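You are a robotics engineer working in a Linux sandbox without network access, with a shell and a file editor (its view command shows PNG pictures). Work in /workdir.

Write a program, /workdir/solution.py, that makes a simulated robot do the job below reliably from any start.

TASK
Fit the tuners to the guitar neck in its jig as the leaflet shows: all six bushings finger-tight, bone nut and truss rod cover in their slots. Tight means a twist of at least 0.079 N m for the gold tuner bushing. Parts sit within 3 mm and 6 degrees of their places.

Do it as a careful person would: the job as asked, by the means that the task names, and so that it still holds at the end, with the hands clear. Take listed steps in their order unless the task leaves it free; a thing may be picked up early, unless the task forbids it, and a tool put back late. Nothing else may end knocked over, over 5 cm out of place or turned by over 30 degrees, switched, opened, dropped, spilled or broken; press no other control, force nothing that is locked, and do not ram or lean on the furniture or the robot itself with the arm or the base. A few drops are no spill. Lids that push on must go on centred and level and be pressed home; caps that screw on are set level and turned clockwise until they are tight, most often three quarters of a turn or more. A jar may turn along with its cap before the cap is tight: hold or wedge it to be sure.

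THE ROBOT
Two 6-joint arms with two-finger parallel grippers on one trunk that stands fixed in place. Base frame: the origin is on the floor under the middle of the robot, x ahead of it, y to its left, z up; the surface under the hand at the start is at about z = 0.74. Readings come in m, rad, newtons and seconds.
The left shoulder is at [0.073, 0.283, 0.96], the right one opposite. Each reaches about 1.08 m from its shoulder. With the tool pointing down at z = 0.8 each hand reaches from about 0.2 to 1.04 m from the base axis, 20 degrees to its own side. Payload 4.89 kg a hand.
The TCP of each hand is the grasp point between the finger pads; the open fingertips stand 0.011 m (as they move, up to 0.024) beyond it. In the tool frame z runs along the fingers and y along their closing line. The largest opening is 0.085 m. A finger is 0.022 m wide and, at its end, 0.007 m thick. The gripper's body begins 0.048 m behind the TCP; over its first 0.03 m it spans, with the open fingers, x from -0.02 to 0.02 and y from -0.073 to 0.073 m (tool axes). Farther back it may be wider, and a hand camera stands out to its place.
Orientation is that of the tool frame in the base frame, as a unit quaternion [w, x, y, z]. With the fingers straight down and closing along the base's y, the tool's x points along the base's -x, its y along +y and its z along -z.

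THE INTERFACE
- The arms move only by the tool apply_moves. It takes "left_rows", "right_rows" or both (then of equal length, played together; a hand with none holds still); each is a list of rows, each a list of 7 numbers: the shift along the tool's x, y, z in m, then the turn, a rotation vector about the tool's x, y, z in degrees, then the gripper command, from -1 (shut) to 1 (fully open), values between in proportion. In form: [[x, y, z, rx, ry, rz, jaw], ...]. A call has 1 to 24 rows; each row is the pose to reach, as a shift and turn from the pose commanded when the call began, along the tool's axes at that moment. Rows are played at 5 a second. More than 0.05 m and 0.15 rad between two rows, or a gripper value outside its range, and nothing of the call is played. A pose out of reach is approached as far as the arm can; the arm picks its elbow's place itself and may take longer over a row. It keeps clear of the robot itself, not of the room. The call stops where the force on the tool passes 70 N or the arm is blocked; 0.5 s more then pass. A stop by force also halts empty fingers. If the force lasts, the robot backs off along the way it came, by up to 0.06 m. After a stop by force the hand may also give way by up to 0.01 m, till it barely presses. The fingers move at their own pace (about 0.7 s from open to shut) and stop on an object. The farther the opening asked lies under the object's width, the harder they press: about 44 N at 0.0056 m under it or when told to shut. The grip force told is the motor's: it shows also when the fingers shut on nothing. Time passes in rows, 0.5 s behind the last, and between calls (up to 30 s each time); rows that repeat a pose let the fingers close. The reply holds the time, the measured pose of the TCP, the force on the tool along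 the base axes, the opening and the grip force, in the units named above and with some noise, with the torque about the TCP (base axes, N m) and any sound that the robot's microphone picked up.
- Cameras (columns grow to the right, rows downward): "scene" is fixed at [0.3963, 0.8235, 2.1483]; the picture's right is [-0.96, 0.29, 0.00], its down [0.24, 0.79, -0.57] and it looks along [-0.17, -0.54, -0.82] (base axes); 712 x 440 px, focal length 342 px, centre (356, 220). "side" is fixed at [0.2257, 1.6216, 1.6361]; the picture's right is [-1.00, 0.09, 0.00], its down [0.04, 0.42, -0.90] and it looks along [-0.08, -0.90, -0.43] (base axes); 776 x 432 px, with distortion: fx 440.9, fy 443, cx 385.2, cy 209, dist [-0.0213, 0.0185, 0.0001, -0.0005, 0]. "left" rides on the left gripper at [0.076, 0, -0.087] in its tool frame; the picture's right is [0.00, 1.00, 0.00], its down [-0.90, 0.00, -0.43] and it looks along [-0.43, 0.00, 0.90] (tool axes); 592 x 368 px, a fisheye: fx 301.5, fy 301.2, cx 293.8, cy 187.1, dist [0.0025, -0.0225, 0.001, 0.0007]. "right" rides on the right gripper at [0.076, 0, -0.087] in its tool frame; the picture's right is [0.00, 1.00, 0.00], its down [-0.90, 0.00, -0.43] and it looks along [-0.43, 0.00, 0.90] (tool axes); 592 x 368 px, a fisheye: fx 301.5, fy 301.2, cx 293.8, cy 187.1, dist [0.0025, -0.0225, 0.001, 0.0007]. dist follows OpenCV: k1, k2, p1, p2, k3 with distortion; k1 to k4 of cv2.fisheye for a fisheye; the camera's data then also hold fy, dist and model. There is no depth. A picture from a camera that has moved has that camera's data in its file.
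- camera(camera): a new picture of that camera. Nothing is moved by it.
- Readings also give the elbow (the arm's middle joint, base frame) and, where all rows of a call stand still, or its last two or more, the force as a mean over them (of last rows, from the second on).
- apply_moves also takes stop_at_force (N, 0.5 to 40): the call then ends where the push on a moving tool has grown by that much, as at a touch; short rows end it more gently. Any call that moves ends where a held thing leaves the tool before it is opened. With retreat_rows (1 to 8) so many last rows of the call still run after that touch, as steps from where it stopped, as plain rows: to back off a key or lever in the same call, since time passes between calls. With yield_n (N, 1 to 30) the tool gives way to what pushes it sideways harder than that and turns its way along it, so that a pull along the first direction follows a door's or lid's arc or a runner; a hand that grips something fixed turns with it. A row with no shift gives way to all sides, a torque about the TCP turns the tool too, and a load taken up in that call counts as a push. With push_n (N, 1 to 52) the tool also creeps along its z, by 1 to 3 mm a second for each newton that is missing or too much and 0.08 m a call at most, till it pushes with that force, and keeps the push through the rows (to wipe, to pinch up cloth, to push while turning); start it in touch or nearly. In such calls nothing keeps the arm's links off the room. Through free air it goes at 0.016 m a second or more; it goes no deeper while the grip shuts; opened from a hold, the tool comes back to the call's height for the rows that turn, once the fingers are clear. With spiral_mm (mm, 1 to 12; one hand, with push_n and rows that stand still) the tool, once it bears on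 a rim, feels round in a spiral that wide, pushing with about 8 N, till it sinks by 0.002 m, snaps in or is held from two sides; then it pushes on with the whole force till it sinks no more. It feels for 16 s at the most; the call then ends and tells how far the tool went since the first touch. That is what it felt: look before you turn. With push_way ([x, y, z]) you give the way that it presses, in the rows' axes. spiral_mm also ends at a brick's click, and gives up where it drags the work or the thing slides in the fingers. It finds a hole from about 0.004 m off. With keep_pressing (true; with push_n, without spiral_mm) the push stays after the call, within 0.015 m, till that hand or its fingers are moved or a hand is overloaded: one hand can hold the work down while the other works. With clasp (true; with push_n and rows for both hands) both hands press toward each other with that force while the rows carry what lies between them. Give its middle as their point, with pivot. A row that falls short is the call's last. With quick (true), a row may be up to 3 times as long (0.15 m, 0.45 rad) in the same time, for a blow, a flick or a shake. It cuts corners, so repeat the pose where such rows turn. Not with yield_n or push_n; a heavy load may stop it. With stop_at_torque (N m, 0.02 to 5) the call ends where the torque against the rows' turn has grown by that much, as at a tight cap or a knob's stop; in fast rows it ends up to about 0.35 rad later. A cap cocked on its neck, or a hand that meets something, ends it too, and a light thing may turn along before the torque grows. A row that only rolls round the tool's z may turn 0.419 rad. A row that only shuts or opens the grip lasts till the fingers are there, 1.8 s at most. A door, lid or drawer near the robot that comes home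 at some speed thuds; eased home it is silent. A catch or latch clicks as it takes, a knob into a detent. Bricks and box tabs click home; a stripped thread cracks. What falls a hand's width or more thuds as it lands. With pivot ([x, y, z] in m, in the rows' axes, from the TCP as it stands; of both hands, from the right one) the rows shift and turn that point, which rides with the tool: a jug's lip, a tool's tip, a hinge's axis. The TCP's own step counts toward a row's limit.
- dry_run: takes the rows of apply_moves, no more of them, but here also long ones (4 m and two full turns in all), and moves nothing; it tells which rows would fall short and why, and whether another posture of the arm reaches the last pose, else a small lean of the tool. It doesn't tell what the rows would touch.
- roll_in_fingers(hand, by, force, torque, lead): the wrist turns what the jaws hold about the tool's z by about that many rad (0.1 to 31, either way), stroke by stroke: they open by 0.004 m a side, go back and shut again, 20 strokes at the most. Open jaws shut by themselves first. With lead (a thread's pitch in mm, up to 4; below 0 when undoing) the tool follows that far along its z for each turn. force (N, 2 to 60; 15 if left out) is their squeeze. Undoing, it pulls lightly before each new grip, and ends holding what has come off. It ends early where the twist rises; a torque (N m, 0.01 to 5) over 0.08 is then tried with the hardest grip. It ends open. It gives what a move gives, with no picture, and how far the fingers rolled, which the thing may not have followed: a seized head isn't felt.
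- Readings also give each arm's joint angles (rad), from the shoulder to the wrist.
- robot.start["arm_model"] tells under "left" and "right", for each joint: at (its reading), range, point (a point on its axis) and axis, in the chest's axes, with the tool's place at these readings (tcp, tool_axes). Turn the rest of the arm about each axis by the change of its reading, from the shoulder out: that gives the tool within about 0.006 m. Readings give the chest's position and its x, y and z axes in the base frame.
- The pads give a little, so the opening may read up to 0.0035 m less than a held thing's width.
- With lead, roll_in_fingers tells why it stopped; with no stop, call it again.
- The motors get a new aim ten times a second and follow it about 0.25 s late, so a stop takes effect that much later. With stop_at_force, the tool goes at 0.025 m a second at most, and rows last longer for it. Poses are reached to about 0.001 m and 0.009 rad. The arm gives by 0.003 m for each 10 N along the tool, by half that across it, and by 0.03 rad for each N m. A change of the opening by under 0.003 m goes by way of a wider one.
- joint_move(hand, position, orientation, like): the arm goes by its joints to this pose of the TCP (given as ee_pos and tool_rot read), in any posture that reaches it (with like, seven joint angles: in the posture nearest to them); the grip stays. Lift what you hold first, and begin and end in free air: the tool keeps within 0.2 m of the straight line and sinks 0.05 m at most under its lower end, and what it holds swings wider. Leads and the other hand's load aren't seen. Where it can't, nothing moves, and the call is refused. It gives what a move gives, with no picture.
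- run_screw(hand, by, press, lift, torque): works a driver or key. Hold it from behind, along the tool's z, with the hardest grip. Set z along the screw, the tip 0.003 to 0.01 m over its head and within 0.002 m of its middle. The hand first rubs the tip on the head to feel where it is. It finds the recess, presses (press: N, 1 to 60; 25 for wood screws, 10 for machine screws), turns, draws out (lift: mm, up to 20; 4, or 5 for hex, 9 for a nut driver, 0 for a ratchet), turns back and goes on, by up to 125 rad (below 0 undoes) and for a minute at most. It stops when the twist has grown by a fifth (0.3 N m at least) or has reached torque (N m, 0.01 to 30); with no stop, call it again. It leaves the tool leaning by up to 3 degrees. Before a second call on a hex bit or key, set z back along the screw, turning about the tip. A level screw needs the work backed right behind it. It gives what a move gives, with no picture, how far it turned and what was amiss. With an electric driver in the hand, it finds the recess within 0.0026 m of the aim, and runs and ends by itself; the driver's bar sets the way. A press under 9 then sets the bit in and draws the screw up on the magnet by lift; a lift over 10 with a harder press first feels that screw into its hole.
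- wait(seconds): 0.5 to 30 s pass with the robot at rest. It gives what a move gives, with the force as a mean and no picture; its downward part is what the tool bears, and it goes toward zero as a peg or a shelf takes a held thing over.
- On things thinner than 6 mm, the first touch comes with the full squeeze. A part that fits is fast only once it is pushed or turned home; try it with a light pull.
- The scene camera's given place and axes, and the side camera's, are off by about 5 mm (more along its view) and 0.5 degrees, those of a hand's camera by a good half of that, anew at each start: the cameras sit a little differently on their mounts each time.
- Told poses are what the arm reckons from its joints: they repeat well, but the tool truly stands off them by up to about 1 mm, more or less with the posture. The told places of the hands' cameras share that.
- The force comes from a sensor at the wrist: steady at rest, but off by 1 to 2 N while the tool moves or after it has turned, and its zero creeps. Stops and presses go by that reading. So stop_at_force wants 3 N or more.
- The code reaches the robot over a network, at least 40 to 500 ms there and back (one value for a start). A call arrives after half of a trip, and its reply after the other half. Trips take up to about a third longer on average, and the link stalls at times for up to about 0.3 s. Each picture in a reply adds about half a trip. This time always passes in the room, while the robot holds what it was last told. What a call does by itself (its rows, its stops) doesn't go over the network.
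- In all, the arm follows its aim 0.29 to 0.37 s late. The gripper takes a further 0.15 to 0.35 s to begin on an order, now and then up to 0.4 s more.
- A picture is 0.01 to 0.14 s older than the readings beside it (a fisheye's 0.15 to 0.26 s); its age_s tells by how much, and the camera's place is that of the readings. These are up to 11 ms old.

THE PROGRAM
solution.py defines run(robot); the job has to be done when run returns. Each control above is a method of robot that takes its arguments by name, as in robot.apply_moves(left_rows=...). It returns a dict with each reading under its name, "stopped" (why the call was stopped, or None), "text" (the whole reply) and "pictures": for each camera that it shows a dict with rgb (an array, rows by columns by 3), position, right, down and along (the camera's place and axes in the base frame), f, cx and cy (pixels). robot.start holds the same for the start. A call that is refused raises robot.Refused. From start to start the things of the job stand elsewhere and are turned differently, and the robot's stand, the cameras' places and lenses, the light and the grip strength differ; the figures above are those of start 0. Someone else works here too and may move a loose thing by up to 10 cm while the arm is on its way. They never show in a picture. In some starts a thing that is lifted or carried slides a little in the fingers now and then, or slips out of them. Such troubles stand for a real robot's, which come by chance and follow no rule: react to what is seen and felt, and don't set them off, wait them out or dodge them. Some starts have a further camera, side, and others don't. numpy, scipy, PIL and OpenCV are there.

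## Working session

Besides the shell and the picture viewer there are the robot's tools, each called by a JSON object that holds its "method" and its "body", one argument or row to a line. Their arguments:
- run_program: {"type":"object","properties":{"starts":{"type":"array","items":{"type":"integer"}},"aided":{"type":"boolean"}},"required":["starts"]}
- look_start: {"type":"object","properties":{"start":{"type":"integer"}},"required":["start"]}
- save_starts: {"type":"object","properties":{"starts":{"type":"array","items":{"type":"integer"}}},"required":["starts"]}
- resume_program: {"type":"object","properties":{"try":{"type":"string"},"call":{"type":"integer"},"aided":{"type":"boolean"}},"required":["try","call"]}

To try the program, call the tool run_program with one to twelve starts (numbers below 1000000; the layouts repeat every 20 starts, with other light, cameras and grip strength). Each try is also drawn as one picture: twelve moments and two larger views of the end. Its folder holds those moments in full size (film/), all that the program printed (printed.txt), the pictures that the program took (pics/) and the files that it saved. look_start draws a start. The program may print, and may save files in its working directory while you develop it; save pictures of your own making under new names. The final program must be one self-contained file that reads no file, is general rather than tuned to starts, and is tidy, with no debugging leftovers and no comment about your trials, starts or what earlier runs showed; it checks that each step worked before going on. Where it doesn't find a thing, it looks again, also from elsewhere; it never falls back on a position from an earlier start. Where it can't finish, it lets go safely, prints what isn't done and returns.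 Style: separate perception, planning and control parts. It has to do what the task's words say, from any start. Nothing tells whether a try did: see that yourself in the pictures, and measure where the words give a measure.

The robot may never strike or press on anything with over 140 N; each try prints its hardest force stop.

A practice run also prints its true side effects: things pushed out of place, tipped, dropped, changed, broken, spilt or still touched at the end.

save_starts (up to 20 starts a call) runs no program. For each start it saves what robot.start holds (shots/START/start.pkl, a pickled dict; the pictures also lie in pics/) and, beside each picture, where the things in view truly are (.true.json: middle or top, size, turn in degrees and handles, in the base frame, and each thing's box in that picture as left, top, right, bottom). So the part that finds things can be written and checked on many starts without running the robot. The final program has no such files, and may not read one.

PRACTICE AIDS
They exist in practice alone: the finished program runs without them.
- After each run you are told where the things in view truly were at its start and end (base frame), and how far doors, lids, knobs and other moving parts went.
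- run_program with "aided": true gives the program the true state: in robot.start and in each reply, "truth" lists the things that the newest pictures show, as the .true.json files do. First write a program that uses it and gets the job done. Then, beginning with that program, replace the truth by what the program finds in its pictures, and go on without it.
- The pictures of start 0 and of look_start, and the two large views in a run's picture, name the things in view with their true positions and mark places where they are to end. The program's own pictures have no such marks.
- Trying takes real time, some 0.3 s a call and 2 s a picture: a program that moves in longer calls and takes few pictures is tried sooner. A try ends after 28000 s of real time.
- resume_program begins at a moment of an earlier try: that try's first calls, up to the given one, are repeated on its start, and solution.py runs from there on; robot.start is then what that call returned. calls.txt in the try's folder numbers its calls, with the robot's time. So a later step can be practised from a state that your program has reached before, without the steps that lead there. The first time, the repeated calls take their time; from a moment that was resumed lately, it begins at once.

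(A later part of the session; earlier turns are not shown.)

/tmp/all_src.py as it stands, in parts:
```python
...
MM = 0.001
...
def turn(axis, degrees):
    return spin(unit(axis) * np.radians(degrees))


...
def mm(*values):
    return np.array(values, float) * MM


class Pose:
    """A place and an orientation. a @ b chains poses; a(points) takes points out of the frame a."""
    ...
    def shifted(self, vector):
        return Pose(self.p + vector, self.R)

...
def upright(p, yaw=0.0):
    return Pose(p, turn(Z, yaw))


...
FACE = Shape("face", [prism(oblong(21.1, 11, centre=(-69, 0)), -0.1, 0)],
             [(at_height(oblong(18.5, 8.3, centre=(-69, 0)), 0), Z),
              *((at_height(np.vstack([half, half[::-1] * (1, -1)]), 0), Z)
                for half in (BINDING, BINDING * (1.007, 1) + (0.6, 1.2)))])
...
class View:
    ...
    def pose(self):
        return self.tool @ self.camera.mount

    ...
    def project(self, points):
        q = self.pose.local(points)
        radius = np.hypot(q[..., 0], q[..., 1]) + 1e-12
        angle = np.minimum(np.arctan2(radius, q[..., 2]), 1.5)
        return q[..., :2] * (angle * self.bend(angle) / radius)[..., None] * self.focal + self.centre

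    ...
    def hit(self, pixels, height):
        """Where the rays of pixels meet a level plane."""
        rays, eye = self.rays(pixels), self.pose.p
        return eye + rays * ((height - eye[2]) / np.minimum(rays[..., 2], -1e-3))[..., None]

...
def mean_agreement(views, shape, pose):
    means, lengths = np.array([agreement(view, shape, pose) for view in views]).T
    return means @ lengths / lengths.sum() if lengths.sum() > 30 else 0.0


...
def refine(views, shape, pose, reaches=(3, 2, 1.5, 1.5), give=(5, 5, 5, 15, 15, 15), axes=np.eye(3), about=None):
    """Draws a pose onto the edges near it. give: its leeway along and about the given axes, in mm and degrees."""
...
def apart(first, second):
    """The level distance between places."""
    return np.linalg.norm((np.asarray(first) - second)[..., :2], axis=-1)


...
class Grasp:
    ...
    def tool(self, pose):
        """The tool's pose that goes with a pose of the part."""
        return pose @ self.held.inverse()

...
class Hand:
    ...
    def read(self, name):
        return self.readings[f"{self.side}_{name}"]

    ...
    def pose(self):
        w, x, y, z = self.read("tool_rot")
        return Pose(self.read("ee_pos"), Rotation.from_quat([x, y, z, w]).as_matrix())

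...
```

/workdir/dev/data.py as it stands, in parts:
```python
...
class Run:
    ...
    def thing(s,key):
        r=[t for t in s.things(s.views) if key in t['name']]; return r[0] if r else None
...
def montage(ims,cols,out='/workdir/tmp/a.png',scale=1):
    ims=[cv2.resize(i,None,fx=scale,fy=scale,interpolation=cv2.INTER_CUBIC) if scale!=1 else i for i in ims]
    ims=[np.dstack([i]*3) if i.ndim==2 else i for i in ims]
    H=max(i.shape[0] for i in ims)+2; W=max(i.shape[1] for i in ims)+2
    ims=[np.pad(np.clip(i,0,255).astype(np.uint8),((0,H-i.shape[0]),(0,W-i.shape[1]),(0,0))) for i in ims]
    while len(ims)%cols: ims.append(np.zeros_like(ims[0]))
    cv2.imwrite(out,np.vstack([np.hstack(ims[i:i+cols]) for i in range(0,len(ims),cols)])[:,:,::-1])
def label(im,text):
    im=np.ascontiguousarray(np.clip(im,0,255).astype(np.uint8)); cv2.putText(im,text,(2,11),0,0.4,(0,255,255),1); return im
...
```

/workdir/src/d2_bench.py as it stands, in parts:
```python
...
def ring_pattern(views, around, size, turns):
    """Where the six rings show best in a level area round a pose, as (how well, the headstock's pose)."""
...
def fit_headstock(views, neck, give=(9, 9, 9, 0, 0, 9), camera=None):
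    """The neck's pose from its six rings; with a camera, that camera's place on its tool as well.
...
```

```bash
cd /workdir; for s in 21 26 30; do echo == $s; grep -v '\. apply_moves\|\. camera' runs/023_start$s/trace.txt | cut -c1-220 | head -42; done
```

```text
== 21
    0.0 #0     CHECKPOINT 0 {'tuner': (0, 0), 'bushing': (0, 0), 'nut': (0, 0), 'cover': (0, 0)}
    0.0 #0     > survey 
    0.0 #0       > overlook 
    5.4 #3       < overlook  = P([0.657 0.235 0.75 ] yaw -0.0 tilt 0.0) cpu 0.1
    5.4 #3       > sweep 
   22.9 #16      < sweep  = [V, V, V, V, V, V] cpu 0.1
   22.9 #16      < fit_slab [V, V, V, V, V, V], block, P([0.701  0.044  0.7735] yaw 90.0 tilt 0.0) = None cpu 0.1
   22.9 #16    ! survey the jig is not in sight
   22.9 #16    CHECKPOINT 16 {'tuner': (0, 0), 'bushing': (0, 0), 'nut': (0, 0), 'cover': (0, 0)}
   22.9 #16    > survey 
   22.9 #16      > overlook 
   30.4 #19      < overlook  = P([0.656 0.235 0.75 ] yaw -0.0 tilt 0.0) cpu 0.1
   30.4 #19      > sweep 
   48.2 #32      < sweep  = [V, V, V, V, V, V] cpu 0.1
   48.2 #32      < fit_slab [V, V, V, V, V, V], block, P([0.701  0.043  0.7735] yaw 90.0 tilt 0.0) = None cpu 0.1
   48.2 #32    ! survey the jig is not in sight
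   48.2 #32    CHECKPOINT 32 {'tuner': (0, 0), 'bushing': (0, 0), 'nut': (0, 0), 'cover': (0, 0)}
   48.2 #32    > survey 
   48.2 #32      > overlook 
   55.9 #35      < overlook  = P([0.656 0.235 0.75 ] yaw -0.0 tilt 0.0) cpu 0.1
   55.9 #35      > sweep 
   73.4 #48      < sweep  = [V, V, V, V, V, V] cpu 0.1
   73.4 #48      < fit_slab [V, V, V, V, V, V], block, P([0.701  0.043  0.7735] yaw 90.0 tilt 0.0) = None cpu 0.1
   73.4 #48    ! survey the jig is not in sight
   73.4 #48    CHECKPOINT 48 {'tuner': (0, 0), 'bushing': (0, 0), 'nut': (0, 0), 'cover': (0, 0)}
   73.4 #48    > survey 
   73.4 #48      > overlook 
   80.8 #51      < overlook  = P([0.655 0.235 0.75 ] yaw -0.0 tilt 0.0) cpu 0.1
   80.8 #51      > sweep 
   99.1 #64      < sweep  = [V, V, V, V, V, V] cpu 0.1
   99.1 #64      < fit_slab [V, V, V, V, V, V], block, P([0.701  0.043  0.7735] yaw 90.0 tilt 0.0) = P([0.7019 0.0414 0.7735] yaw 89.6 tilt 0.0) cpu 0.1
   99.1 #64      < fit_slab [V, V, V, V, V, V], plank, P([0.7019 0.0414 0.7735] yaw 89.6 tilt 0.0) = P([0.7013 0.0319 0.7735] yaw 90.0 tilt 0.0) cpu 0.0
   99.1 #64      < fit_slab [V, V, V, V, V, V], plank, P([0.7019 0.0414 0.7735] yaw -90.4 tilt 0.0) = None cpu 0.0
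   99.1 #64      > find_neck P([0.5416 0.0026 0.7735] yaw 89.6 tilt 0.0)
  104.8 #68        < fit_headstock [V, V], P([ 0.4763 -0.1152  0.778 ] yaw 89.6 tilt 0.0), [9, 9, 20, 5, 2, 9] = None cpu 0.1
  104.8 #68        < fit_headstock [V, V], P([ 0.4771 -0.1089  0.79  ] yaw 89.6 tilt 0.0), [9, 9, 20, 5, 2, 9] = None cpu 0.2
  104.8 #68        < fit_headstock [V, V], P([ 0.4819 -0.1181  0.818 ] yaw 89.6 tilt 0.0), [9, 9, 20, 5, 2, 9] = None cpu 0.1
  104.8 #68        < fit_headstock [V, V], P([ 0.473  -0.0851  0.766 ] yaw 95.6 tilt 0.0), [9, 9, 20, 5, 2, 9] = None cpu 0.1
  104.8 #68        < fit_headstock [V, V], P([ 0.4721 -0.1187  0.754 ] yaw 91.6 tilt 0.0), [9, 9, 20, 5, 2, 9] = P([ 0.4779 -0.1084  0.7808] yaw 94.7 tilt 11.3) cpu 0.2
  104.8 #68      < find_neck  = P([ 0.4779 -0.1084  0.7808] yaw 94.7 tilt 11.3) cpu 3.0
  104.8 #68      > calibrate right, P([ 0.4779 -0.1084  0.7808] yaw 94.7 tilt 11.3)
  125.7 #82        < fit_headstock [V, V, V, V, V, V, V], P([ 0.4779 -0.1084  0.7808] yaw 94.7 tilt 0.0) = None cpu 0.2
== 26
    0.0 #0     CHECKPOINT 0 {'tuner': (0, 0), 'bushing': (0, 0), 'nut': (0, 0), 'cover': (0, 0)}
    0.0 #0     > survey 
    0.0 #0       > overlook 
    5.0 #3       < overlook  = P([0.648 0.285 0.75 ] yaw -0.0 tilt 0.0) cpu 0.1
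    5.0 #3       > sweep 
   21.1 #16      < sweep  = [V, V, V, V, V, V] cpu 0.1
   21.1 #16      < fit_slab [V, V, V, V, V, V], block, P([0.699  0.09   0.7735] yaw 90.0 tilt 0.0) = P([0.701  0.0899 0.7735] yaw 90.0 tilt 0.0) cpu 0.1
   21.1 #16      < fit_slab [V, V, V, V, V, V], plank, P([0.701  0.0899 0.7735] yaw 90.0 tilt 0.0) = P([0.7016 0.0836 0.7735] yaw 89.9 tilt 0.0) cpu 0.0
   21.1 #16      < fit_slab [V, V, V, V, V, V], plank, P([0.701  0.0899 0.7735] yaw -90.0 tilt 0.0) = None cpu 0.0
   21.1 #16      > find_neck P([0.541  0.0499 0.7735] yaw 90.0 tilt 0.0)
   26.2 #20        < fit_headstock [V, V], P([0.5655 0.0352 0.778 ] yaw 90.0 tilt 0.0), [9, 9, 20, 5, 2, 9] = None cpu 0.2
   26.2 #20        < fit_headstock [V, V], P([0.5627 0.0331 0.79  ] yaw 90.0 tilt 0.0), [9, 9, 20, 5, 2, 9] = None cpu 0.2
   26.2 #20        < fit_headstock [V, V], P([ 0.4367 -0.0629  0.766 ] yaw 94.0 tilt 0.0), [9, 9, 20, 5, 2, 9] = None cpu 0.1
   26.2 #20        < fit_headstock [V, V], P([ 0.4346 -0.0608  0.754 ] yaw 96.0 tilt 0.0), [9, 9, 20, 5, 2, 9] = None cpu 0.1
   26.2 #20        < fit_headstock [V, V], P([ 0.4423 -0.065   0.802 ] yaw 92.0 tilt 0.0), [9, 9, 20, 5, 2, 9] = None cpu 0.1
   26.2 #20        < fit_headstock [V, V], P([ 0.4465 -0.0678  0.818 ] yaw 88.0 tilt 0.0), [9, 9, 20, 5, 2, 9] = P([ 0.4451 -0.0631  0.8153] yaw 89.2 tilt 35.5) cpu 0.2
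   26.2 #20      < find_neck  = P([ 0.4451 -0.0631  0.8153] yaw 89.2 tilt 35.5) cpu 3.1
   26.2 #20      > calibrate right, P([ 0.4451 -0.0631  0.8153] yaw 89.2 tilt 35.5)
   47.3 #30      ! calibrate the right hand has no view of the place [ 0.45 -0.12  0.85]
   47.3 #30    ! survey the right hand has no view of the place [ 0.45 -0.12  0.85]
   47.3 #30    CHECKPOINT 30 {'tuner': (0, 0), 'bushing': (0, 0), 'nut': (0, 0), 'cover': (0, 0)}
   47.3 #30    > survey 
   47.3 #30      > overlook 
   55.5 #33      < overlook  = P([0.649 0.285 0.75 ] yaw 0.0 tilt 0.0) cpu 0.1
   55.5 #33      > sweep 
   73.5 #46      < sweep  = [V, V, V, V, V, V] cpu 0.1
   73.5 #46      < fit_slab [V, V, V, V, V, V], block, P([0.699  0.09   0.7735] yaw 90.0 tilt 0.0) = P([0.701  0.0899 0.7735] yaw 89.9 tilt 0.0) cpu 0.1
   73.5 #46      < fit_slab [V, V, V, V, V, V], plank, P([0.701  0.0899 0.7735] yaw 89.9 tilt 0.0) = P([0.7014 0.0836 0.7735] yaw 89.9 tilt 0.0) cpu 0.0
   73.5 #46      < fit_slab [V, V, V, V, V, V], plank, P([0.701  0.0899 0.7735] yaw -90.1 tilt 0.0) = None cpu 0.0
   73.5 #46      > find_neck P([0.5409 0.0501 0.7735] yaw 89.9 tilt 0.0)
   79.0 #50        < fit_headstock [V, V], P([0.5654 0.0347 0.778 ] yaw 89.9 tilt 0.0), [9, 9, 20, 5, 2, 9] = None cpu 0.2
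   79.0 #50        < fit_headstock [V, V], P([0.5605 0.0333 0.79  ] yaw 89.9 tilt 0.0), [9, 9, 20, 5, 2, 9] = None cpu 0.2
   79.0 #50        < fit_headstock [V, V], P([0.4247 0.0076 0.766 ] yaw 103.9 tilt 0.0), [9, 9, 20, 5, 2, 9] = None cpu 0.1
   79.0 #50        < fit_headstock [V, V], P([ 0.4323 -0.0408  0.754 ] yaw 99.9 tilt 0.0), [9, 9, 20, 5, 2, 9] = None cpu 0.1
   79.0 #50        < fit_headstock [V, V], P([ 0.4345 -0.0058  0.802 ] yaw 99.9 tilt 0.0), [9, 9, 20, 5, 2, 9] = None cpu 0.1
   79.0 #50        < fit_headstock [V, V], P([ 0.4421 -0.0464  0.818 ] yaw 93.9 tilt 0.0), [9, 9, 20, 5, 2, 9] = None cpu 0.2
   87.2 #54        < fit_headstock [V, V], P([ 0.3841 -0.0666  0.778 ] yaw 103.9 tilt 0.0), [9, 9, 20, 5, 2, 9] = None cpu 0.1
   87.2 #54        < fit_headstock [V, V], P([ 0.3904 -0.0666  0.818 ] yaw 101.9 tilt 0.0), [9, 9, 20, 5, 2, 9] = P([ 0.3882 -0.0626  0.845 ] yaw 91.4 tilt 39.2) cpu 0.2
   87.2 #54      < find_neck  = P([ 0.3882 -0.0626  0.845 ] yaw 91.4 tilt 39.2) cpu 5.7
   87.2 #54      > calibrate right, P([ 0.3882 -0.0626  0.845 ] yaw 91.4 tilt 39.2)
  106.6 #68        < fit_headstock [V, V, V, V, V, V, V], P([ 0.3882 -0.0626  0.845 ] yaw 91.4 tilt 0.0) = None cpu 0.2
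  106.6 #68      ! calibrate the right camera does not make out the headstock's rings
== 30
    0.0 #0     CHECKPOINT 0 {'tuner': (0, 0), 'bushing': (0, 0), 'nut': (0, 0), 'cover': (0, 0)}
    0.0 #0     > survey 
    0.0 #0       > overlook 
    4.9 #3       < overlook  = P([0.595 0.184 0.75 ] yaw -0.0 tilt 0.0) cpu 0.1
    4.9 #3       > sweep 
   19.9 #16      < sweep  = [V, V, V, V, V, V] cpu 0.1
   19.9 #16      < fit_slab [V, V, V, V, V, V], block, P([ 0.642  -0.007   0.7735] yaw 90.0 tilt 0.0) = None cpu 0.1
   19.9 #16    ! survey the jig is not in sight
   19.9 #16    CHECKPOINT 16 {'tuner': (0, 0), 'bushing': (0, 0), 'nut': (0, 0), 'cover': (0, 0)}
   19.9 #16    > survey 
   19.9 #16      > overlook 
   26.7 #19      < overlook  = P([0.595 0.183 0.75 ] yaw -0.0 tilt 0.0) cpu 0.1
   26.7 #19      > sweep 
   41.7 #32      < sweep  = [V, V, V, V, V, V] cpu 0.1
   41.7 #32      < fit_slab [V, V, V, V, V, V], block, P([ 0.641  -0.009   0.7735] yaw 90.0 tilt 0.0) = None cpu 0.1
   41.7 #32    ! survey the jig is not in sight
   41.7 #32    CHECKPOINT 32 {'tuner': (0, 0), 'bushing': (0, 0), 'nut': (0, 0), 'cover': (0, 0)}
   41.7 #32    > survey 
   41.7 #32      > overlook 
   48.4 #35      < overlook  = P([0.595 0.184 0.75 ] yaw -0.0 tilt 0.0) cpu 0.1
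   48.4 #35      > sweep 
   63.2 #48      < sweep  = [V, V, V, V, V, V] cpu 0.1
   63.2 #48      < fit_slab [V, V, V, V, V, V], block, P([ 0.6433 -0.0065  0.7735] yaw 88.3 tilt 0.0) = None cpu 0.1
   63.2 #48    ! survey the jig is not in sight
   63.2 #48    CHECKPOINT 48 {'tuner': (0, 0), 'bushing': (0, 0), 'nut': (0, 0), 'cover': (0, 0)}
   63.2 #48    > survey 
   63.2 #48      > overlook 
   69.8 #51      < overlook  = P([0.595 0.184 0.75 ] yaw -0.0 tilt 0.0) cpu 0.1
   69.8 #51      > sweep 
   85.2 #64      < sweep  = [V, V, V, V, V, V] cpu 0.1
   85.2 #64      < fit_slab [V, V, V, V, V, V], block, P([ 0.638  -0.002   0.7735] yaw 90.0 tilt 0.0) = None cpu 0.1
   85.2 #64    ! survey the jig is not in sight
   85.2 #64    CHECKPOINT 64 {'tuner': (0, 0), 'bushing': (0, 0), 'nut': (0, 0), 'cover': (0, 0)}
   85.2 #64    CHECKPOINT 64 {'tuner': (0, 0), 'bushing': (0, 0), 'nut': (0, 0), 'cover': (0, 0)}
```

```bash
cd /workdir; cat > /tmp/h1.py <<'EOF'
exec(open('/workdir/dev/data.py').read())
ims=[]
for f in sorted(glob.glob('/workdir/runs/023_start*')):
    r=Run(f)
    V=[v for v in r.views if v.tag.endswith('survey/find_neck')]
    t=r.thing('maple guitar neck')
    true=upright([*t['centre'][:2],0.778],t['yaw']+180)@Pose(mm(250,0,0))
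    for v in V[:4]:
        around=upright(v.hit(v.project(v.pose.p+v.tool.R@turn(Y,-15)@Z*0.24),0.778),90)
        pats=[ring_pattern([v],around.shifted(Z*rise),(0.32,0.28),range(-30,31,2)) for rise in mm(0,-12,-24,12,24,40)]
        out=[]
        for sc,ro in sorted(pats,key=lambda p:-p[0])[:4]:
            n=fit_headstock([v],ro,(9,9,20,5,2,9))
            out.append('%.3f d%.0f '%(sc,apart(ro.p,true.p)/MM)+('[d%.0f t%.0f a%.2f]'%(apart(n.p,true.p)/MM,n.tilt,mean_agreement([v],FACE,refine([v],FACE,n,(4,3,2,1.5),(2,2,2,3,3,2)))) if n else '-'))
        print(r.start,' | '.join(out))
        if r.start in(21,26,20) and len(ims)<6 and V.index(v)<2: ims.append(label(v.rgb.copy(),str(r.start)))
montage(ims,2)
EOF
python /tmp/h1.py
```

```text
20 0.204 d3 [d1 t0 a0.57] | 0.192 d2 [d1 t0 a0.56] | 0.094 d121 - | 0.093 d121 -
20 0.153 d3 [d3 t1 a0.54] | 0.150 d7 [d3 t1 a0.54] | 0.069 d48 [d37 t1 a0.22] | 0.067 d115 [d114 t24 a0.08]
21 0.248 d4 [d4 t0 a0.56] | 0.162 d160 - | 0.133 d148 [d149 t10 a0.09] | 0.126 d162 [d187 t11 a0.10]
21 0.250 d7 [d5 t0 a0.63] | 0.200 d23 [d33 t3 a0.21] | 0.198 d1 [d5 t0 a0.63] | 0.096 d89 -
24 0.250 d2 [d3 t1 a0.65] | 0.201 d6 [d3 t1 a0.65] | 0.116 d35 [d39 t1 a0.28] | 0.088 d168 -
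24 0.250 d2 [d3 t0 a0.58] | 0.168 d6 [d3 t0 a0.58] | 0.152 d38 - | 0.086 d81 [d82 t2 a0.14]
26 0.214 d4 [d4 t1 a0.62] | 0.180 d4 [d4 t1 a0.62] | 0.122 d99 - | 0.095 d105 -
26 0.219 d3 [d3 t0 a0.62] | 0.156 d3 [d3 t0 a0.62] | 0.089 d34 [d37 t0 a0.35] | 0.075 d59 -
26 0.210 d4 [d3 t1 a0.65] | 0.179 d4 [d3 t1 a0.65] | 0.122 d99 - | 0.094 d102 -
26 0.144 d4 [d4 t1 a0.61] | 0.142 d4 [d4 t1 a0.61] | 0.089 d8 [d4 t1 a0.61] | 0.082 d93 -
28 0.228 d4 [d3 t0 a0.57] | 0.209 d3 [d3 t0 a0.57] | 0.105 d71 - | 0.101 d61 -
28 0.230 d4 [d5 t0 a0.53] | 0.224 d6 [d5 t0 a0.53] | 0.081 d20 - | 0.066 d39 -
29 0.229 d3 [d3 t0 a0.59] | 0.175 d7 [d3 t0 a0.59] | 0.097 d162 - | 0.087 d42 [d40 t0 a0.24]
29 0.232 d2 [d2 t0 a0.58] | 0.148 d8 [d2 t0 a0.58] | 0.112 d87 - | 0.092 d5 [d2 t0 a0.58]
31 0.193 d2 [d3 t1 a0.54] | 0.151 d6 [d3 t1 a0.54] | 0.109 d158 - | 0.104 d118 -
31 0.191 d3 [d3 t0 a0.62] | 0.115 d9 [d3 t0 a0.62] | 0.103 d6 [d3 t0 a0.62] | 0.071 d43 -
32 0.230 d3 [d1 t0 a0.60] | 0.225 d2 [d1 t0 a0.60] | 0.111 d176 - | 0.099 d181 -
32 0.203 d6 [d1 t0 a0.63] | 0.202 d2 [d1 t0 a0.63] | 0.087 d57 - | 0.074 d142 -
34 0.250 d6 [d5 t0 a0.60] | 0.153 d134 - | 0.130 d181 - | 0.125 d179 -
34 0.250 d7 [d5 t1 a0.66] | 0.163 d3 [d5 t1 a0.66] | 0.132 d48 - | 0.090 d136 [d132 t19 a0.22]
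36 0.249 d5 [d4 t0 a0.61] | 0.143 d128 - | 0.134 d2 [d4 t0 a0.61] | 0.117 d123 -
36 0.250 d4 [d3 t1 a0.64] | 0.136 d5 [d3 t1 a0.64] | 0.124 d26 [d36 t1 a0.28] | 0.083 d100 -
39 0.157 d2 [d2 t0 a0.61] | 0.119 d107 - | 0.113 d109 - | 0.092 d4 [d2 t0 a0.61]
39 0.125 d3 [d3 t1 a0.56] | 0.090 d8 [d3 t1 a0.56] | 0.081 d28 [d38 t1 a0.23] | 0.065 d139 -
```

View /workdir/tmp/a.png

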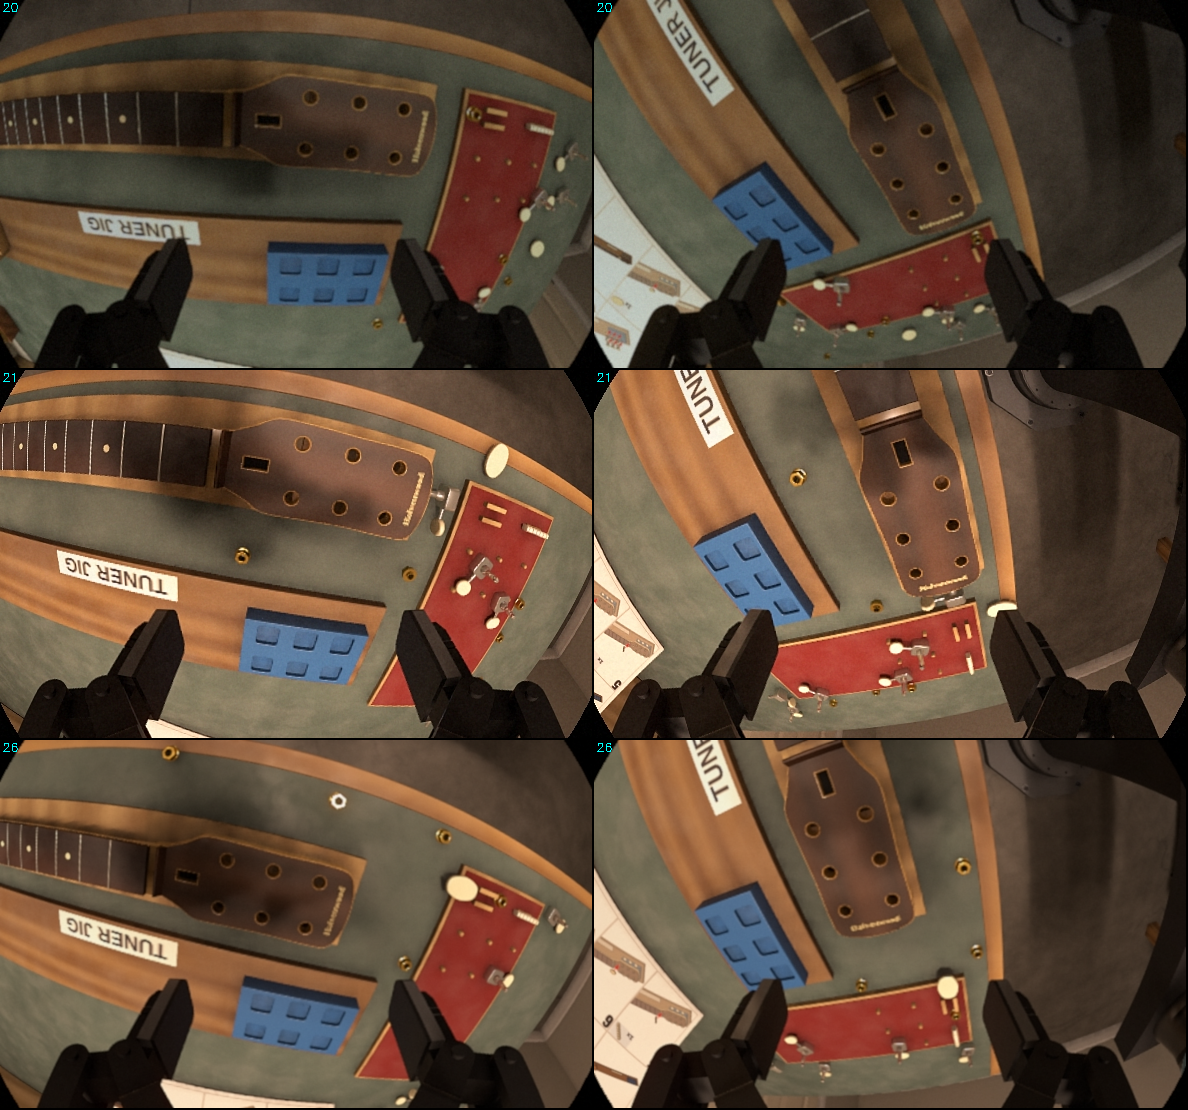

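```bash
cd /workdir && wc -l src/*.py && cat src/a_geometry.py src/b_shapes.py src/c_view.py
```

```text
   103 src/a_geometry.py
   202 src/b_shapes.py
   160 src/c_view.py
   134 src/d1_fit.py
   161 src/d2_bench.py
   145 src/d3_parts.py
   157 src/d4_model.py
    79 src/e_arm.py
   252 src/f_plan.py
   128 src/g_hand.py
   176 src/h1_observer.py
   190 src/h2_parts.py
   135 src/h3_neck.py
    67 src/i_run.py
  2089 total
"""Fits six tuners, the neck, six bushings, the bone nut and the truss rod cover, in the leaflet's order.

Parts of this file: geometry, the shapes of the things, perception, planning, control, and the job itself.
Lengths are in metres unless a name or a comment says otherwise.
"""
import functools
import heapq
import itertools

import cv2
import numpy as np
from scipy.optimize import least_squares
from scipy.spatial import ConvexHull
from scipy.spatial.transform import Rotation

# ======================================================================================================================
# Geometry
# ======================================================================================================================

MM = 0.001
X, Y, Z = np.eye(3)
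DOWN = np.diag([-1.0, 1.0, -1.0])  # the tool with its fingers down and its camera toward the robot


def unit(v):
    v = np.asarray(v, float)
    return v / (np.linalg.norm(v, axis=-1, keepdims=True) + 1e-12)


def spin(vector):
    """The rotation matrix of a rotation vector."""
    return cv2.Rodrigues(np.asarray(vector, float))[0]


def turn(axis, degrees):
    return spin(unit(axis) * np.radians(degrees))


def spin_of(matrix):
    return Rotation.from_matrix(matrix).as_rotvec()


def angle_between(a, b):
    return float(np.degrees(np.arctan2(np.linalg.norm(np.cross(a, b)), np.dot(a, b))))


def swing(a, b):
    """The smallest rotation that takes direction a to direction b."""
    axis = np.cross(a, b)
    return turn(axis if np.linalg.norm(axis) > 1e-9 else X, angle_between(a, b))


def mm(*values):
    return np.array(values, float) * MM


class Pose:
    """A place and an orientation. a @ b chains poses; a(points) takes points out of the frame a."""

    def __init__(self, p=(0, 0, 0), R=np.eye(3)):
        self.p, self.R = np.array(p, float), np.array(R, float)

    def __matmul__(self, other):
        return Pose(self(other.p), self.R @ other.R)

    def __call__(self, points):
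        return np.asarray(points, float) @ self.R.T + self.p

    def local(self, points):
        return (np.asarray(points, float) - self.p) @ self.R

    def inverse(self):
        return Pose(-self.p @ self.R, self.R.T)

    def shifted(self, vector):
        return Pose(self.p + vector, self.R)

    def backed(self, distance):
        return self.shifted(-distance * self.R[:, 2])

    def turned(self, matrix, about=None):
        about = self.p if about is None else about
        return Pose(about + matrix @ (self.p - about), matrix @ self.R)

    def halfway(self, other):
        return Pose((self.p + other.p) / 2, self.R @ spin(spin_of(self.R.T @ other.R) / 2))

    def gap(self, other):
        """How far another pose is, in metres and in degrees."""
        return np.linalg.norm(other.p - self.p), np.degrees(np.linalg.norm(spin_of(self.R.T @ other.R)))

    @property
    def yaw(self):
        level = swing(self.R[:, 2], Z) @ self.R
        return float(np.degrees(np.arctan2(level[1, 0], level[0, 0])))

    @property
    def tilt(self):
        return angle_between(self.R[:, 2], Z)


def upright(p, yaw=0.0):
    return Pose(p, turn(Z, yaw))


# ======================================================================================================================
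# The shapes of the things (their measures in mm)
# ======================================================================================================================

TABLE = 0.74
WIDEST = 0.085


def oval(width, length=None, centre=(0, 0), count=24, fullness=2.0):
    angles = np.arange(count) * 2 * np.pi / count
    ring = np.column_stack([np.cos(angles), np.sin(angles)])
    ring /= np.linalg.norm(ring, ord=fullness, axis=1, keepdims=True)
    return ring * (width / 2, (length or width) / 2) + centre


def oblong(width, length, radius=0.0, centre=(0, 0)):
    corners = []
    for quarter, signs in enumerate([(1, 1), (-1, 1), (-1, -1), (1, -1)]):
        for angle in np.radians(90 * quarter + np.linspace(0, 90, 5 if radius else 1)):
            corners.append(np.multiply(signs, [width / 2 - radius, length / 2 - radius])
                           + radius * np.array([np.cos(angle), np.sin(angle)]))
    return np.array(corners) + centre


def at_height(outline, height):
    return np.column_stack([outline, np.full(len(outline), height)])


def prism(outline, low, high):
    return np.vstack([at_height(outline, low), at_height(outline, high)])


def box(xs, ys, zs):
    return np.array(list(itertools.product(xs, ys, zs)), float)


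class Solid:
    """A convex body, given by its corners."""

    def __init__(self, corners):
        self.hull = ConvexHull(np.asarray(corners) * MM)
        self.corners = self.hull.points[self.hull.vertices]
        self.planes = np.unique(self.hull.equations.round(7), axis=0)

    def crossed(self, points, rays):
        """Which of the rays from these points pass through the body."""
        height = points @ self.planes[:, :3].T + self.planes[:, 3] + 0.1 * MM
        slope = rays @ self.planes[:, :3].T
        reach = -height / np.where(np.abs(slope) < 1e-9, 1e-9, slope)
        enter = np.where(slope < -1e-9, reach, 0).max(1)
        return np.where(slope > -1e-9, reach, np.inf).min(1) > enter

    def edges(self):
        """The ends of each edge and the normals of the two faces that meet in it."""
        hull = self.hull
        for face, neighbours in enumerate(hull.neighbors):
            for corner, other in enumerate(neighbours):
                first, second = hull.equations[[face, other], :3]
                if other > face and first @ second < 0.9999:
                    yield *hull.points[np.delete(hull.simplices[face], corner)], first, second

    def skin(self, spacing):
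        """Points spread over the surface, with the corners among them."""
        points = [self.corners]
        for triangle in self.hull.points[self.hull.simplices]:
            count = int(np.linalg.norm(triangle - np.roll(triangle, 1, 0), axis=1).max() / spacing) + 1
            a, b = np.nonzero(np.add.outer(np.arange(count + 1), np.arange(count + 1)) <= count)
            points.append(np.column_stack([a, b, count - a - b]) / count @ triangle)
        points = np.vstack(points)
        return np.vstack([self.corners, points[np.unique(np.round(points / spacing), axis=0, return_index=True)[1]]])


class Shape:
    """Convex bodies and lines drawn on them, with points spread along the edges that a camera may see."""

    def __init__(self, name, bodies, lines=(), spacing=1.5):
        self.name, self.solids = name, [Solid(corners) for corners in bodies]
        self.corners = np.vstack([solid.corners for solid in self.solids])
        extent = np.vstack([self.corners, *(line * MM for line, _ in lines)])
        self.middle = (extent.min(0) + extent.max(0)) / 2
        self.radius = np.linalg.norm(extent - self.middle, axis=1).max()
        edges = [(*edge, index) for index, solid in enumerate(self.solids) for edge in solid.edges()]
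        for line, facing in lines:
            edges += [(a * MM, b * MM, facing, facing, -1) for a, b in zip(line, np.roll(line, -1, 0))]
        rows = []
        for a, b, first, second, index in edges:
            count = max(1, round(np.linalg.norm(b - a) / (spacing * MM)))
            rows += [(a + (b - a) * (k + 0.5) / count, (b - a) / count, first, second, index) for k in range(count)]
        self.points, self.steps, self.first, self.second, self.owner = (np.array(column) for column in zip(*rows))
        self.sharp = (np.sum(self.first * self.second, 1) < 0.72) | (self.owner < 0)
        skins = [solid.skin(max(self.radius / 16, 2 * MM)) for solid in self.solids]
        self.skin, self.skin_owner = np.vstack(skins), np.repeat(range(len(skins)), [len(skin) for skin in skins])

    def bodies(self, pose):
        return [pose(solid.corners) for solid in self.solids]

    def visible(self, eye):
        """The indices of the edge points seen from a place in the shape's frame, and which of them are outline."""
        rays = eye - self.points
        first, second = np.sum(self.first * rays, 1) > 0, np.sum(self.second * rays, 1) > 0
        chosen = np.flatnonzero((first != second) | (first & self.sharp))
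        for index, solid in enumerate(self.solids):
            hidden = solid.crossed(self.points[chosen], unit(rays[chosen])) & (self.owner[chosen] != index)
            chosen = chosen[~hidden]
        return chosen, (first != second)[chosen]


# A tuner stands on its body, with its post up along z and its button toward -y.
TUNER = Shape("tuner", [
    np.vstack([prism(oblong(20, 22, 3.5), 0, 2), at_height(oblong(19.3, 21.3, 3.3), 12)]),
    prism(oval(9), 12, 19),
    np.vstack([prism(oval(6), 19, 38.5), at_height(oval(4), 40)]),
    prism(oval(4, count=12, centre=(0, 8)), 10.5, 22) @ np.array([[1, 0, 0], [0, 0, 1], [0, -1, 0]]),
    np.vstack([prism(oval(20.6, 16.2, (0, -29.5), fullness=2.25), 7, 9),
               prism(oval(18.4, 14, (0, -29.5), fullness=2.25), 5, 11)])])

# A bushing stands on its sleeve, with its hexagon up and two of the flats across y.
BUSHING = Shape("bushing", [prism(oval(9), 0, 3), prism(oval(15), 3, 4.2), prism(oval(13.6, count=6), 4.2, 11)],
                [(at_height(oval(7), 11), Z), (at_height(oval(7), 0), -Z)], spacing=1.0)

# The nut is long along y, with sloping shoulders. Across its top run the strings' slots, with lands between them.
NUT = Shape("nut", [np.vstack([prism(oblong(6, 43), 0, 6), at_height(oblong(4.2, 43), 8.6)])])
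LANDS_AND_SLOTS = box((-1, 0, 1), np.arange(-21, 22, 3.5).clip(-20, 20), (8.6,)).reshape(3, -1, 3) * MM

# The cover stands on its tab and is long along x.
COVER = Shape("cover", [prism(oblong(17, 7), 0, 6),
                        np.vstack([prism(oval(38, 24, count=36, fullness=2.2), 6, 8.5),
                                   prism(oval(35, 21, count=36, fullness=2.2), 6, 10)])])

# The jig's frame lies amid the pockets on top of the blue block, the neck's amid the holes on top of the headstock.
# In both, x runs away from the heel. The board under the neck has the frame that the neck has on it.
HOLES = np.array([(along, across, 0) for along in (-38, 0, 38) for across in (-21, 21)]) * MM
BLOCK = Shape("block", [prism(oblong(124, 76), -21, 0)],
              [(at_height(oblong(21.3, 23.3, 3, hole[:2] / MM), 0), Z) for hole in HOLES], spacing=2.5)
PLANK = Shape("plank", [box((-591, 79), (-62, 62), (-33, -21))], spacing=4)
JIG = Shape("jig", [PLANK.corners / MM, BLOCK.corners / MM, box((-591, -485), (-50, 50), (-21, 23))], spacing=50)
BOARD = Shape("board", [box((-591, 79), (-45, 45), (-38, -26)), box((-40, 0), (-36, 36), (-26, -14)),
                        box((-571, -440), (-36, 36), (-26, -14))], spacing=50)


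# Pale or golden marks: the jig's label; the neck's logo, its row of inlays, and the rings round its holes.
LABEL = box((-300, -135), (24, 59), (-21,)) * MM
NECK_MARKS = [box((53, 62), (-24, 24), (0,)) * MM, box((-571, -180), (-3, 3), (10.5,)) * MM,
              *(at_height(oval(12), 0) * MM + hole for hole in HOLES)]

# The headstock's face has a pale binding round it and a pale rim round the cover's slot.
BINDING = np.array([(-90, 21.6), (-80, 25.2), (-70, 30.1), (-62, 34.7), (-52, 36.6), (0, 35), (50, 35.9), (59, 34.4),
                    (64, 29.6), (67.5, 20), (69.9, 5)])
FACE = Shape("face", [prism(oblong(21.1, 11, centre=(-69, 0)), -0.1, 0)],
             [(at_height(oblong(18.5, 8.3, centre=(-69, 0)), 0), Z),
              *((at_height(np.vstack([half, half[::-1] * (1, -1)]), 0), Z)
                for half in (BINDING, BINDING * (1.007, 1) + (0.6, 1.2)))])
FRETBOARD = Shape("fretboard", [np.vstack([box((-103.4,), (-22, 22), (5.3, 10.5)), box((-571,), (-29, 29), (5.3, 10.5))])],
                  [(at_height(oblong(1.8, 42, centre=(648 * 2 ** (-fret / 12) - 751.4, 0)), 11), Z) for fret in range(1, 13)],
                  spacing=3)
NECK = Shape("neck", [np.vstack([box((-60, 71), (-37.5, 37.5), (-14, 0)), box((-90,), (-22, 22), (-14, 0))]),
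                      box((-96.6, -91), (-22, 22), (-14, 9)), box((-104, -96), (-22, 22), (-14, 5.3)),
                      np.vstack([FRETBOARD.corners, FRETBOARD.corners - mm(0, 0, 19)]) / MM], spacing=50)

# The tray's frame is the middle of its red top. It bears six pegs, two rails and the nut's stand.
TRAY_TOP = Shape("tray", [prism(oblong(320, 146), -10, 0)], [(at_height(oblong(312, 138), 0), Z)], spacing=4)
WORK_PLACE = mm(60, -80, 0)
TRAY = Shape("tray", [prism(oblong(320, 146), -10, 0), prism(oblong(8, 26, centre=(-136, 36)), 0, 4),
                      *(prism(oblong(5, 28, centre=(x, -37)), 0, 7) for x in (-143.5, -128.5)),
                      *(prism(oval(5, centre=(x, y), count=8), 0, 8) for x in (-92, -46) for y in (-46, 0, 46))], spacing=50)


def fingertip(opening):
    """How far the fingertips stand beyond the TCP."""
    return (24.4 - 13.8 * ((opening / MM - 8) / 77) ** 2) * MM


def hand_bodies(opening):
    """The hand as convex bodies in the tool's frame, in mm: its fingers, its palm, and what lies behind them."""
    inner, tip = opening / MM / 2, fingertip(opening) / MM
    fingers, palm = [], [box((-20, 20), (-45, 45), (-80, -52))]
    for side in ((1, -1, 1), (1, 1, 1)):
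        fingers += [box((-11, 11), (inner, inner + 7), (tip - 38, tip)) * side,
                    box((-11, 11), (inner + 7, inner + 14), (tip - 46, tip - 6)) * side]
        palm.append(np.vstack([box((-18, 18), (inner + 6, inner + 33), (tip - 44,)),
                               box((-20, 20), (12, 64 + inner / 4), (-52, -75))]) * side)
    return fingers, palm, [prism(oval(80, count=12), -200, -95), box((-56, -20), (-15, 15), (-120, -83)),
                           box((20, 98), (-18, 18), (-115, -83))]


@functools.cache
def hand_skin(millimetres):
    """Points on the hand's surface at an opening."""
    return np.vstack([Solid(body).skin(spacing) for bodies, spacing in zip(hand_bodies(millimetres * MM), mm(3, 7, 9))
                      for body in bodies])


# Where the parts go, in the jig's frame. A bushing's seat is where it comes to rest on its post before it is turned.
HEADSTOCK = Pose(mm(0, 0, 22))
SEATS = {TUNER: [upright(hole - mm(0, 0, 4), 180 * (hole[1] > 0)) for hole in HOLES],
         BUSHING: [HEADSTOCK.shifted(hole + mm(0, 0, 3)) for hole in HOLES],
         NUT: [HEADSTOCK @ upright(mm(-100, 0, 5.3), 180)],
         COVER: [HEADSTOCK @ Pose(mm(-69, 0, -6))]}
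THREAD, PITCH = 6 * MM, 1 * MM
TORQUE = 0.16  # N m, twice what counts as tight


# ======================================================================================================================
# Perception
# ======================================================================================================================

class Camera:
    """Where a hand's camera sits on its tool."""

    def __init__(self, picture, tool):
        axes = Rotation.from_matrix(np.column_stack([picture[key] for key in ("right", "down", "along")]))
        self.mount = tool.inverse() @ Pose(picture["position"], axes.as_matrix())


class View:
    """One picture of a hand's camera, with the pose of the tool when it was taken."""

    def __init__(self, picture, tool, opening, camera):
        self.rgb, self.tool, self.opening, self.camera = picture["rgb"], tool, opening, camera
        self.focal = np.array([picture["f"], picture["fy"]])
        self.centre = np.array([picture["cx"], picture["cy"]])
        self.dist = np.array(picture["dist"])

    @property
    def pose(self):
        return self.tool @ self.camera.mount

    def bend(self, angle):
        k, square = self.dist, angle * angle
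        return 1 + square * (k[0] + square * (k[1] + square * (k[2] + square * k[3])))

    def project(self, points):
        q = self.pose.local(points)
        radius = np.hypot(q[..., 0], q[..., 1]) + 1e-12
        angle = np.minimum(np.arctan2(radius, q[..., 2]), 1.5)
        return q[..., :2] * (angle * self.bend(angle) / radius)[..., None] * self.focal + self.centre

    def rays(self, pixels):
        flat = (np.asarray(pixels, float) - self.centre) / self.focal
        radius = np.linalg.norm(flat, axis=-1) + 1e-12
        angle = radius
        for _ in range(6):
            angle = radius / self.bend(angle)
        side = flat * (np.sin(angle) / radius)[..., None]
        return np.concatenate([side, np.cos(angle)[..., None]], -1) @ self.pose.R.T

    def hit(self, pixels, height):
        """Where the rays of pixels meet a level plane."""
        rays, eye = self.rays(pixels), self.pose.p
        return eye + rays * ((height - eye[2]) / np.minimum(rays[..., 2], -1e-3))[..., None]

    def paint(self, bodies):
        """The pixels that convex bodies cover."""
        mask = np.zeros(self.rgb.shape[:2], np.uint8)
        for corners in bodies:
            cv2.fillConvexPoly(mask, cv2.convexHull(np.round(self.project(corners) * 8).astype(np.int32)), 1, shift=3)
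        return mask

    def free(self):
        """1 for the pixels that show the room, 0 for the hand's own fingers and the picture's border."""
        mask = self.paint(self.tool(body * MM) for bodies in hand_bodies(self.opening)[:2] for body in bodies)
        rows, columns = np.indices(mask.shape)
        mask[np.hypot(columns - self.centre[0], rows - self.centre[1]) > 1.0 * self.focal[0]] = 1
        mask[:2], mask[-2:] = 1, 1
        return 1 - mask

    def slopes(self):
        """The picture's relative change along its columns and its rows, for each of three mixes of colours."""
        smooth = cv2.GaussianBlur(self.rgb.astype(np.float32), (0, 0), 0.8)
        level = cv2.GaussianBlur(smooth, (0, 0), 3.0) + 14
        mixes = np.array([[0.33, 0.34, 0.33], [1.1, -1.1, 0], [0.4, 0.4, -0.8]], np.float32).T
        return [(cv2.Sobel(smooth, -1, *way, scale=1 / 8) / level) @ mixes for way in ((1, 0), (0, 1))]

    def gold(self):
        """From 0 to 1: how much each pixel looks like brass, in shade or in glare."""
        (red, blue), green = tints(self.rgb), self.rgb[..., 1].copy()
        yellow = (np.clip((-blue - 0.5) / 0.35, 0, 1) * (red < 0.75)).astype(np.float32)
        glint = cv2.morphologyEx(yellow, cv2.MORPH_CLOSE, disc(4)) * (green > 1.15 * cv2.medianBlur(green, 61))
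        return np.max([yellow, glint, np.clip((green - 215.0) / 25, 0, 1)], axis=0).astype(np.float32)

    def contrast(self, pixels, normals):
        """How sharply the picture changes at pixels across the given normals, less its change along the edge."""
        columns, rows = (sample(slope, pixels) for slope in self.slopes)
        across = np.linalg.norm(columns * normals[..., :1] + rows * normals[..., 1:], axis=-1)
        along = np.linalg.norm(columns * normals[..., 1:] - rows * normals[..., :1], axis=-1)
        return np.maximum(across - along, 0)


def disc(radius):
    return (np.hypot(*np.ogrid[-radius:radius + 1, -radius:radius + 1]) <= radius + 0.3).astype(np.uint8)


def sample(image, pixels, method=cv2.INTER_LINEAR):
    """An image's values at pixels that lie between its own."""
    grid = np.asarray(pixels, np.float32)
    values = cv2.remap(image, grid if grid.ndim == 3 else grid.reshape(-1, 1, 2), None, method)
    return values.reshape(*grid.shape[:-1], *image.shape[2:])


class Flat:
    """A view redrawn as a map of a plane, or of a relief: its columns run along the frame's x, its rows along its y."""

    def __init__(self, view, frame, size, pitch, relief=None):
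        self.frame, self.pitch = frame, pitch
        self.half = np.round(np.array(size) / pitch / 2).astype(int)
        rows, columns = np.indices(2 * self.half[::-1] + 1)
        self.points = self.point(np.dstack([columns, rows]))
        if relief:
            self.points[..., 2] += relief.height(self.points)
        self.pixels = view.project(self.points)
        self.free = sample(view.free, self.pixels, cv2.INTER_NEAREST) > 0
        self.rays = unit(view.pose.p - self.points)
        self.rgb = sample(view.rgb, self.pixels, cv2.INTER_CUBIC).astype(np.float32)

    @property
    def light(self):
        return np.log(np.maximum(self.rgb[..., 1:].sum(2), 0) + 20)

    def point(self, cells):
        flat = (np.asarray(cells) - self.half) * self.pitch
        return self.frame(np.concatenate([flat, np.zeros_like(flat[..., :1])], -1))

    def cell(self, points):
        return self.frame.local(points)[..., :2] / self.pitch + self.half


def tints(rgb):
    """How red and how blue colours are beside their green, as logarithms."""
    red, green, blue = np.moveaxis(np.log(np.maximum(rgb, 0) + 4.0), -1, 0)
    return red - green, blue - green


class Relief:
    """The heights of convex bodies over the bench, on a grid round a place."""

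    def __init__(self, bodies, centre, half=0.3, pitch=MM):
        self.corner, self.pitch, self.margins = np.asarray(centre)[:2] - half, pitch, {}
        self.grid = np.full((int(2 * half / pitch),) * 2, TABLE, np.float32)
        for corners in sorted(bodies, key=lambda corners: corners[:, 2].max()):
            outline = cv2.convexHull(np.round((corners[:, :2] - self.corner) / pitch * 8).astype(np.int32))
            cv2.fillConvexPoly(self.grid, outline, float(corners[:, 2].max()), shift=3)

    def height(self, points, margin=0):
        """The heights under points, with the bodies widened (or narrowed) by so many cells."""
        if margin not in self.margins:
            self.margins[margin] = (cv2.dilate if margin > 0 else cv2.erode)(self.grid, disc(abs(margin)))
        cells = np.clip((points[..., :2] - self.corner) / self.pitch + 0.5, 0, len(self.grid) - 1).astype(int)
        return self.margins[margin][cells[..., 1], cells[..., 0]]

    def hides(self, points, rays):
        """Which points lie behind a body for an eye that is along the rays from them."""
        steps = (points + rays * length for length in mm(4, 10, 18, 28, 40, 55))
        return np.any([step[..., 2] < self.height(step) for step in steps], axis=0)

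    def gap(self, points, margin=0):
        """How far points stand above the bodies at the least."""
        return float((points[:, 2] - self.height(points, margin)).min())
```

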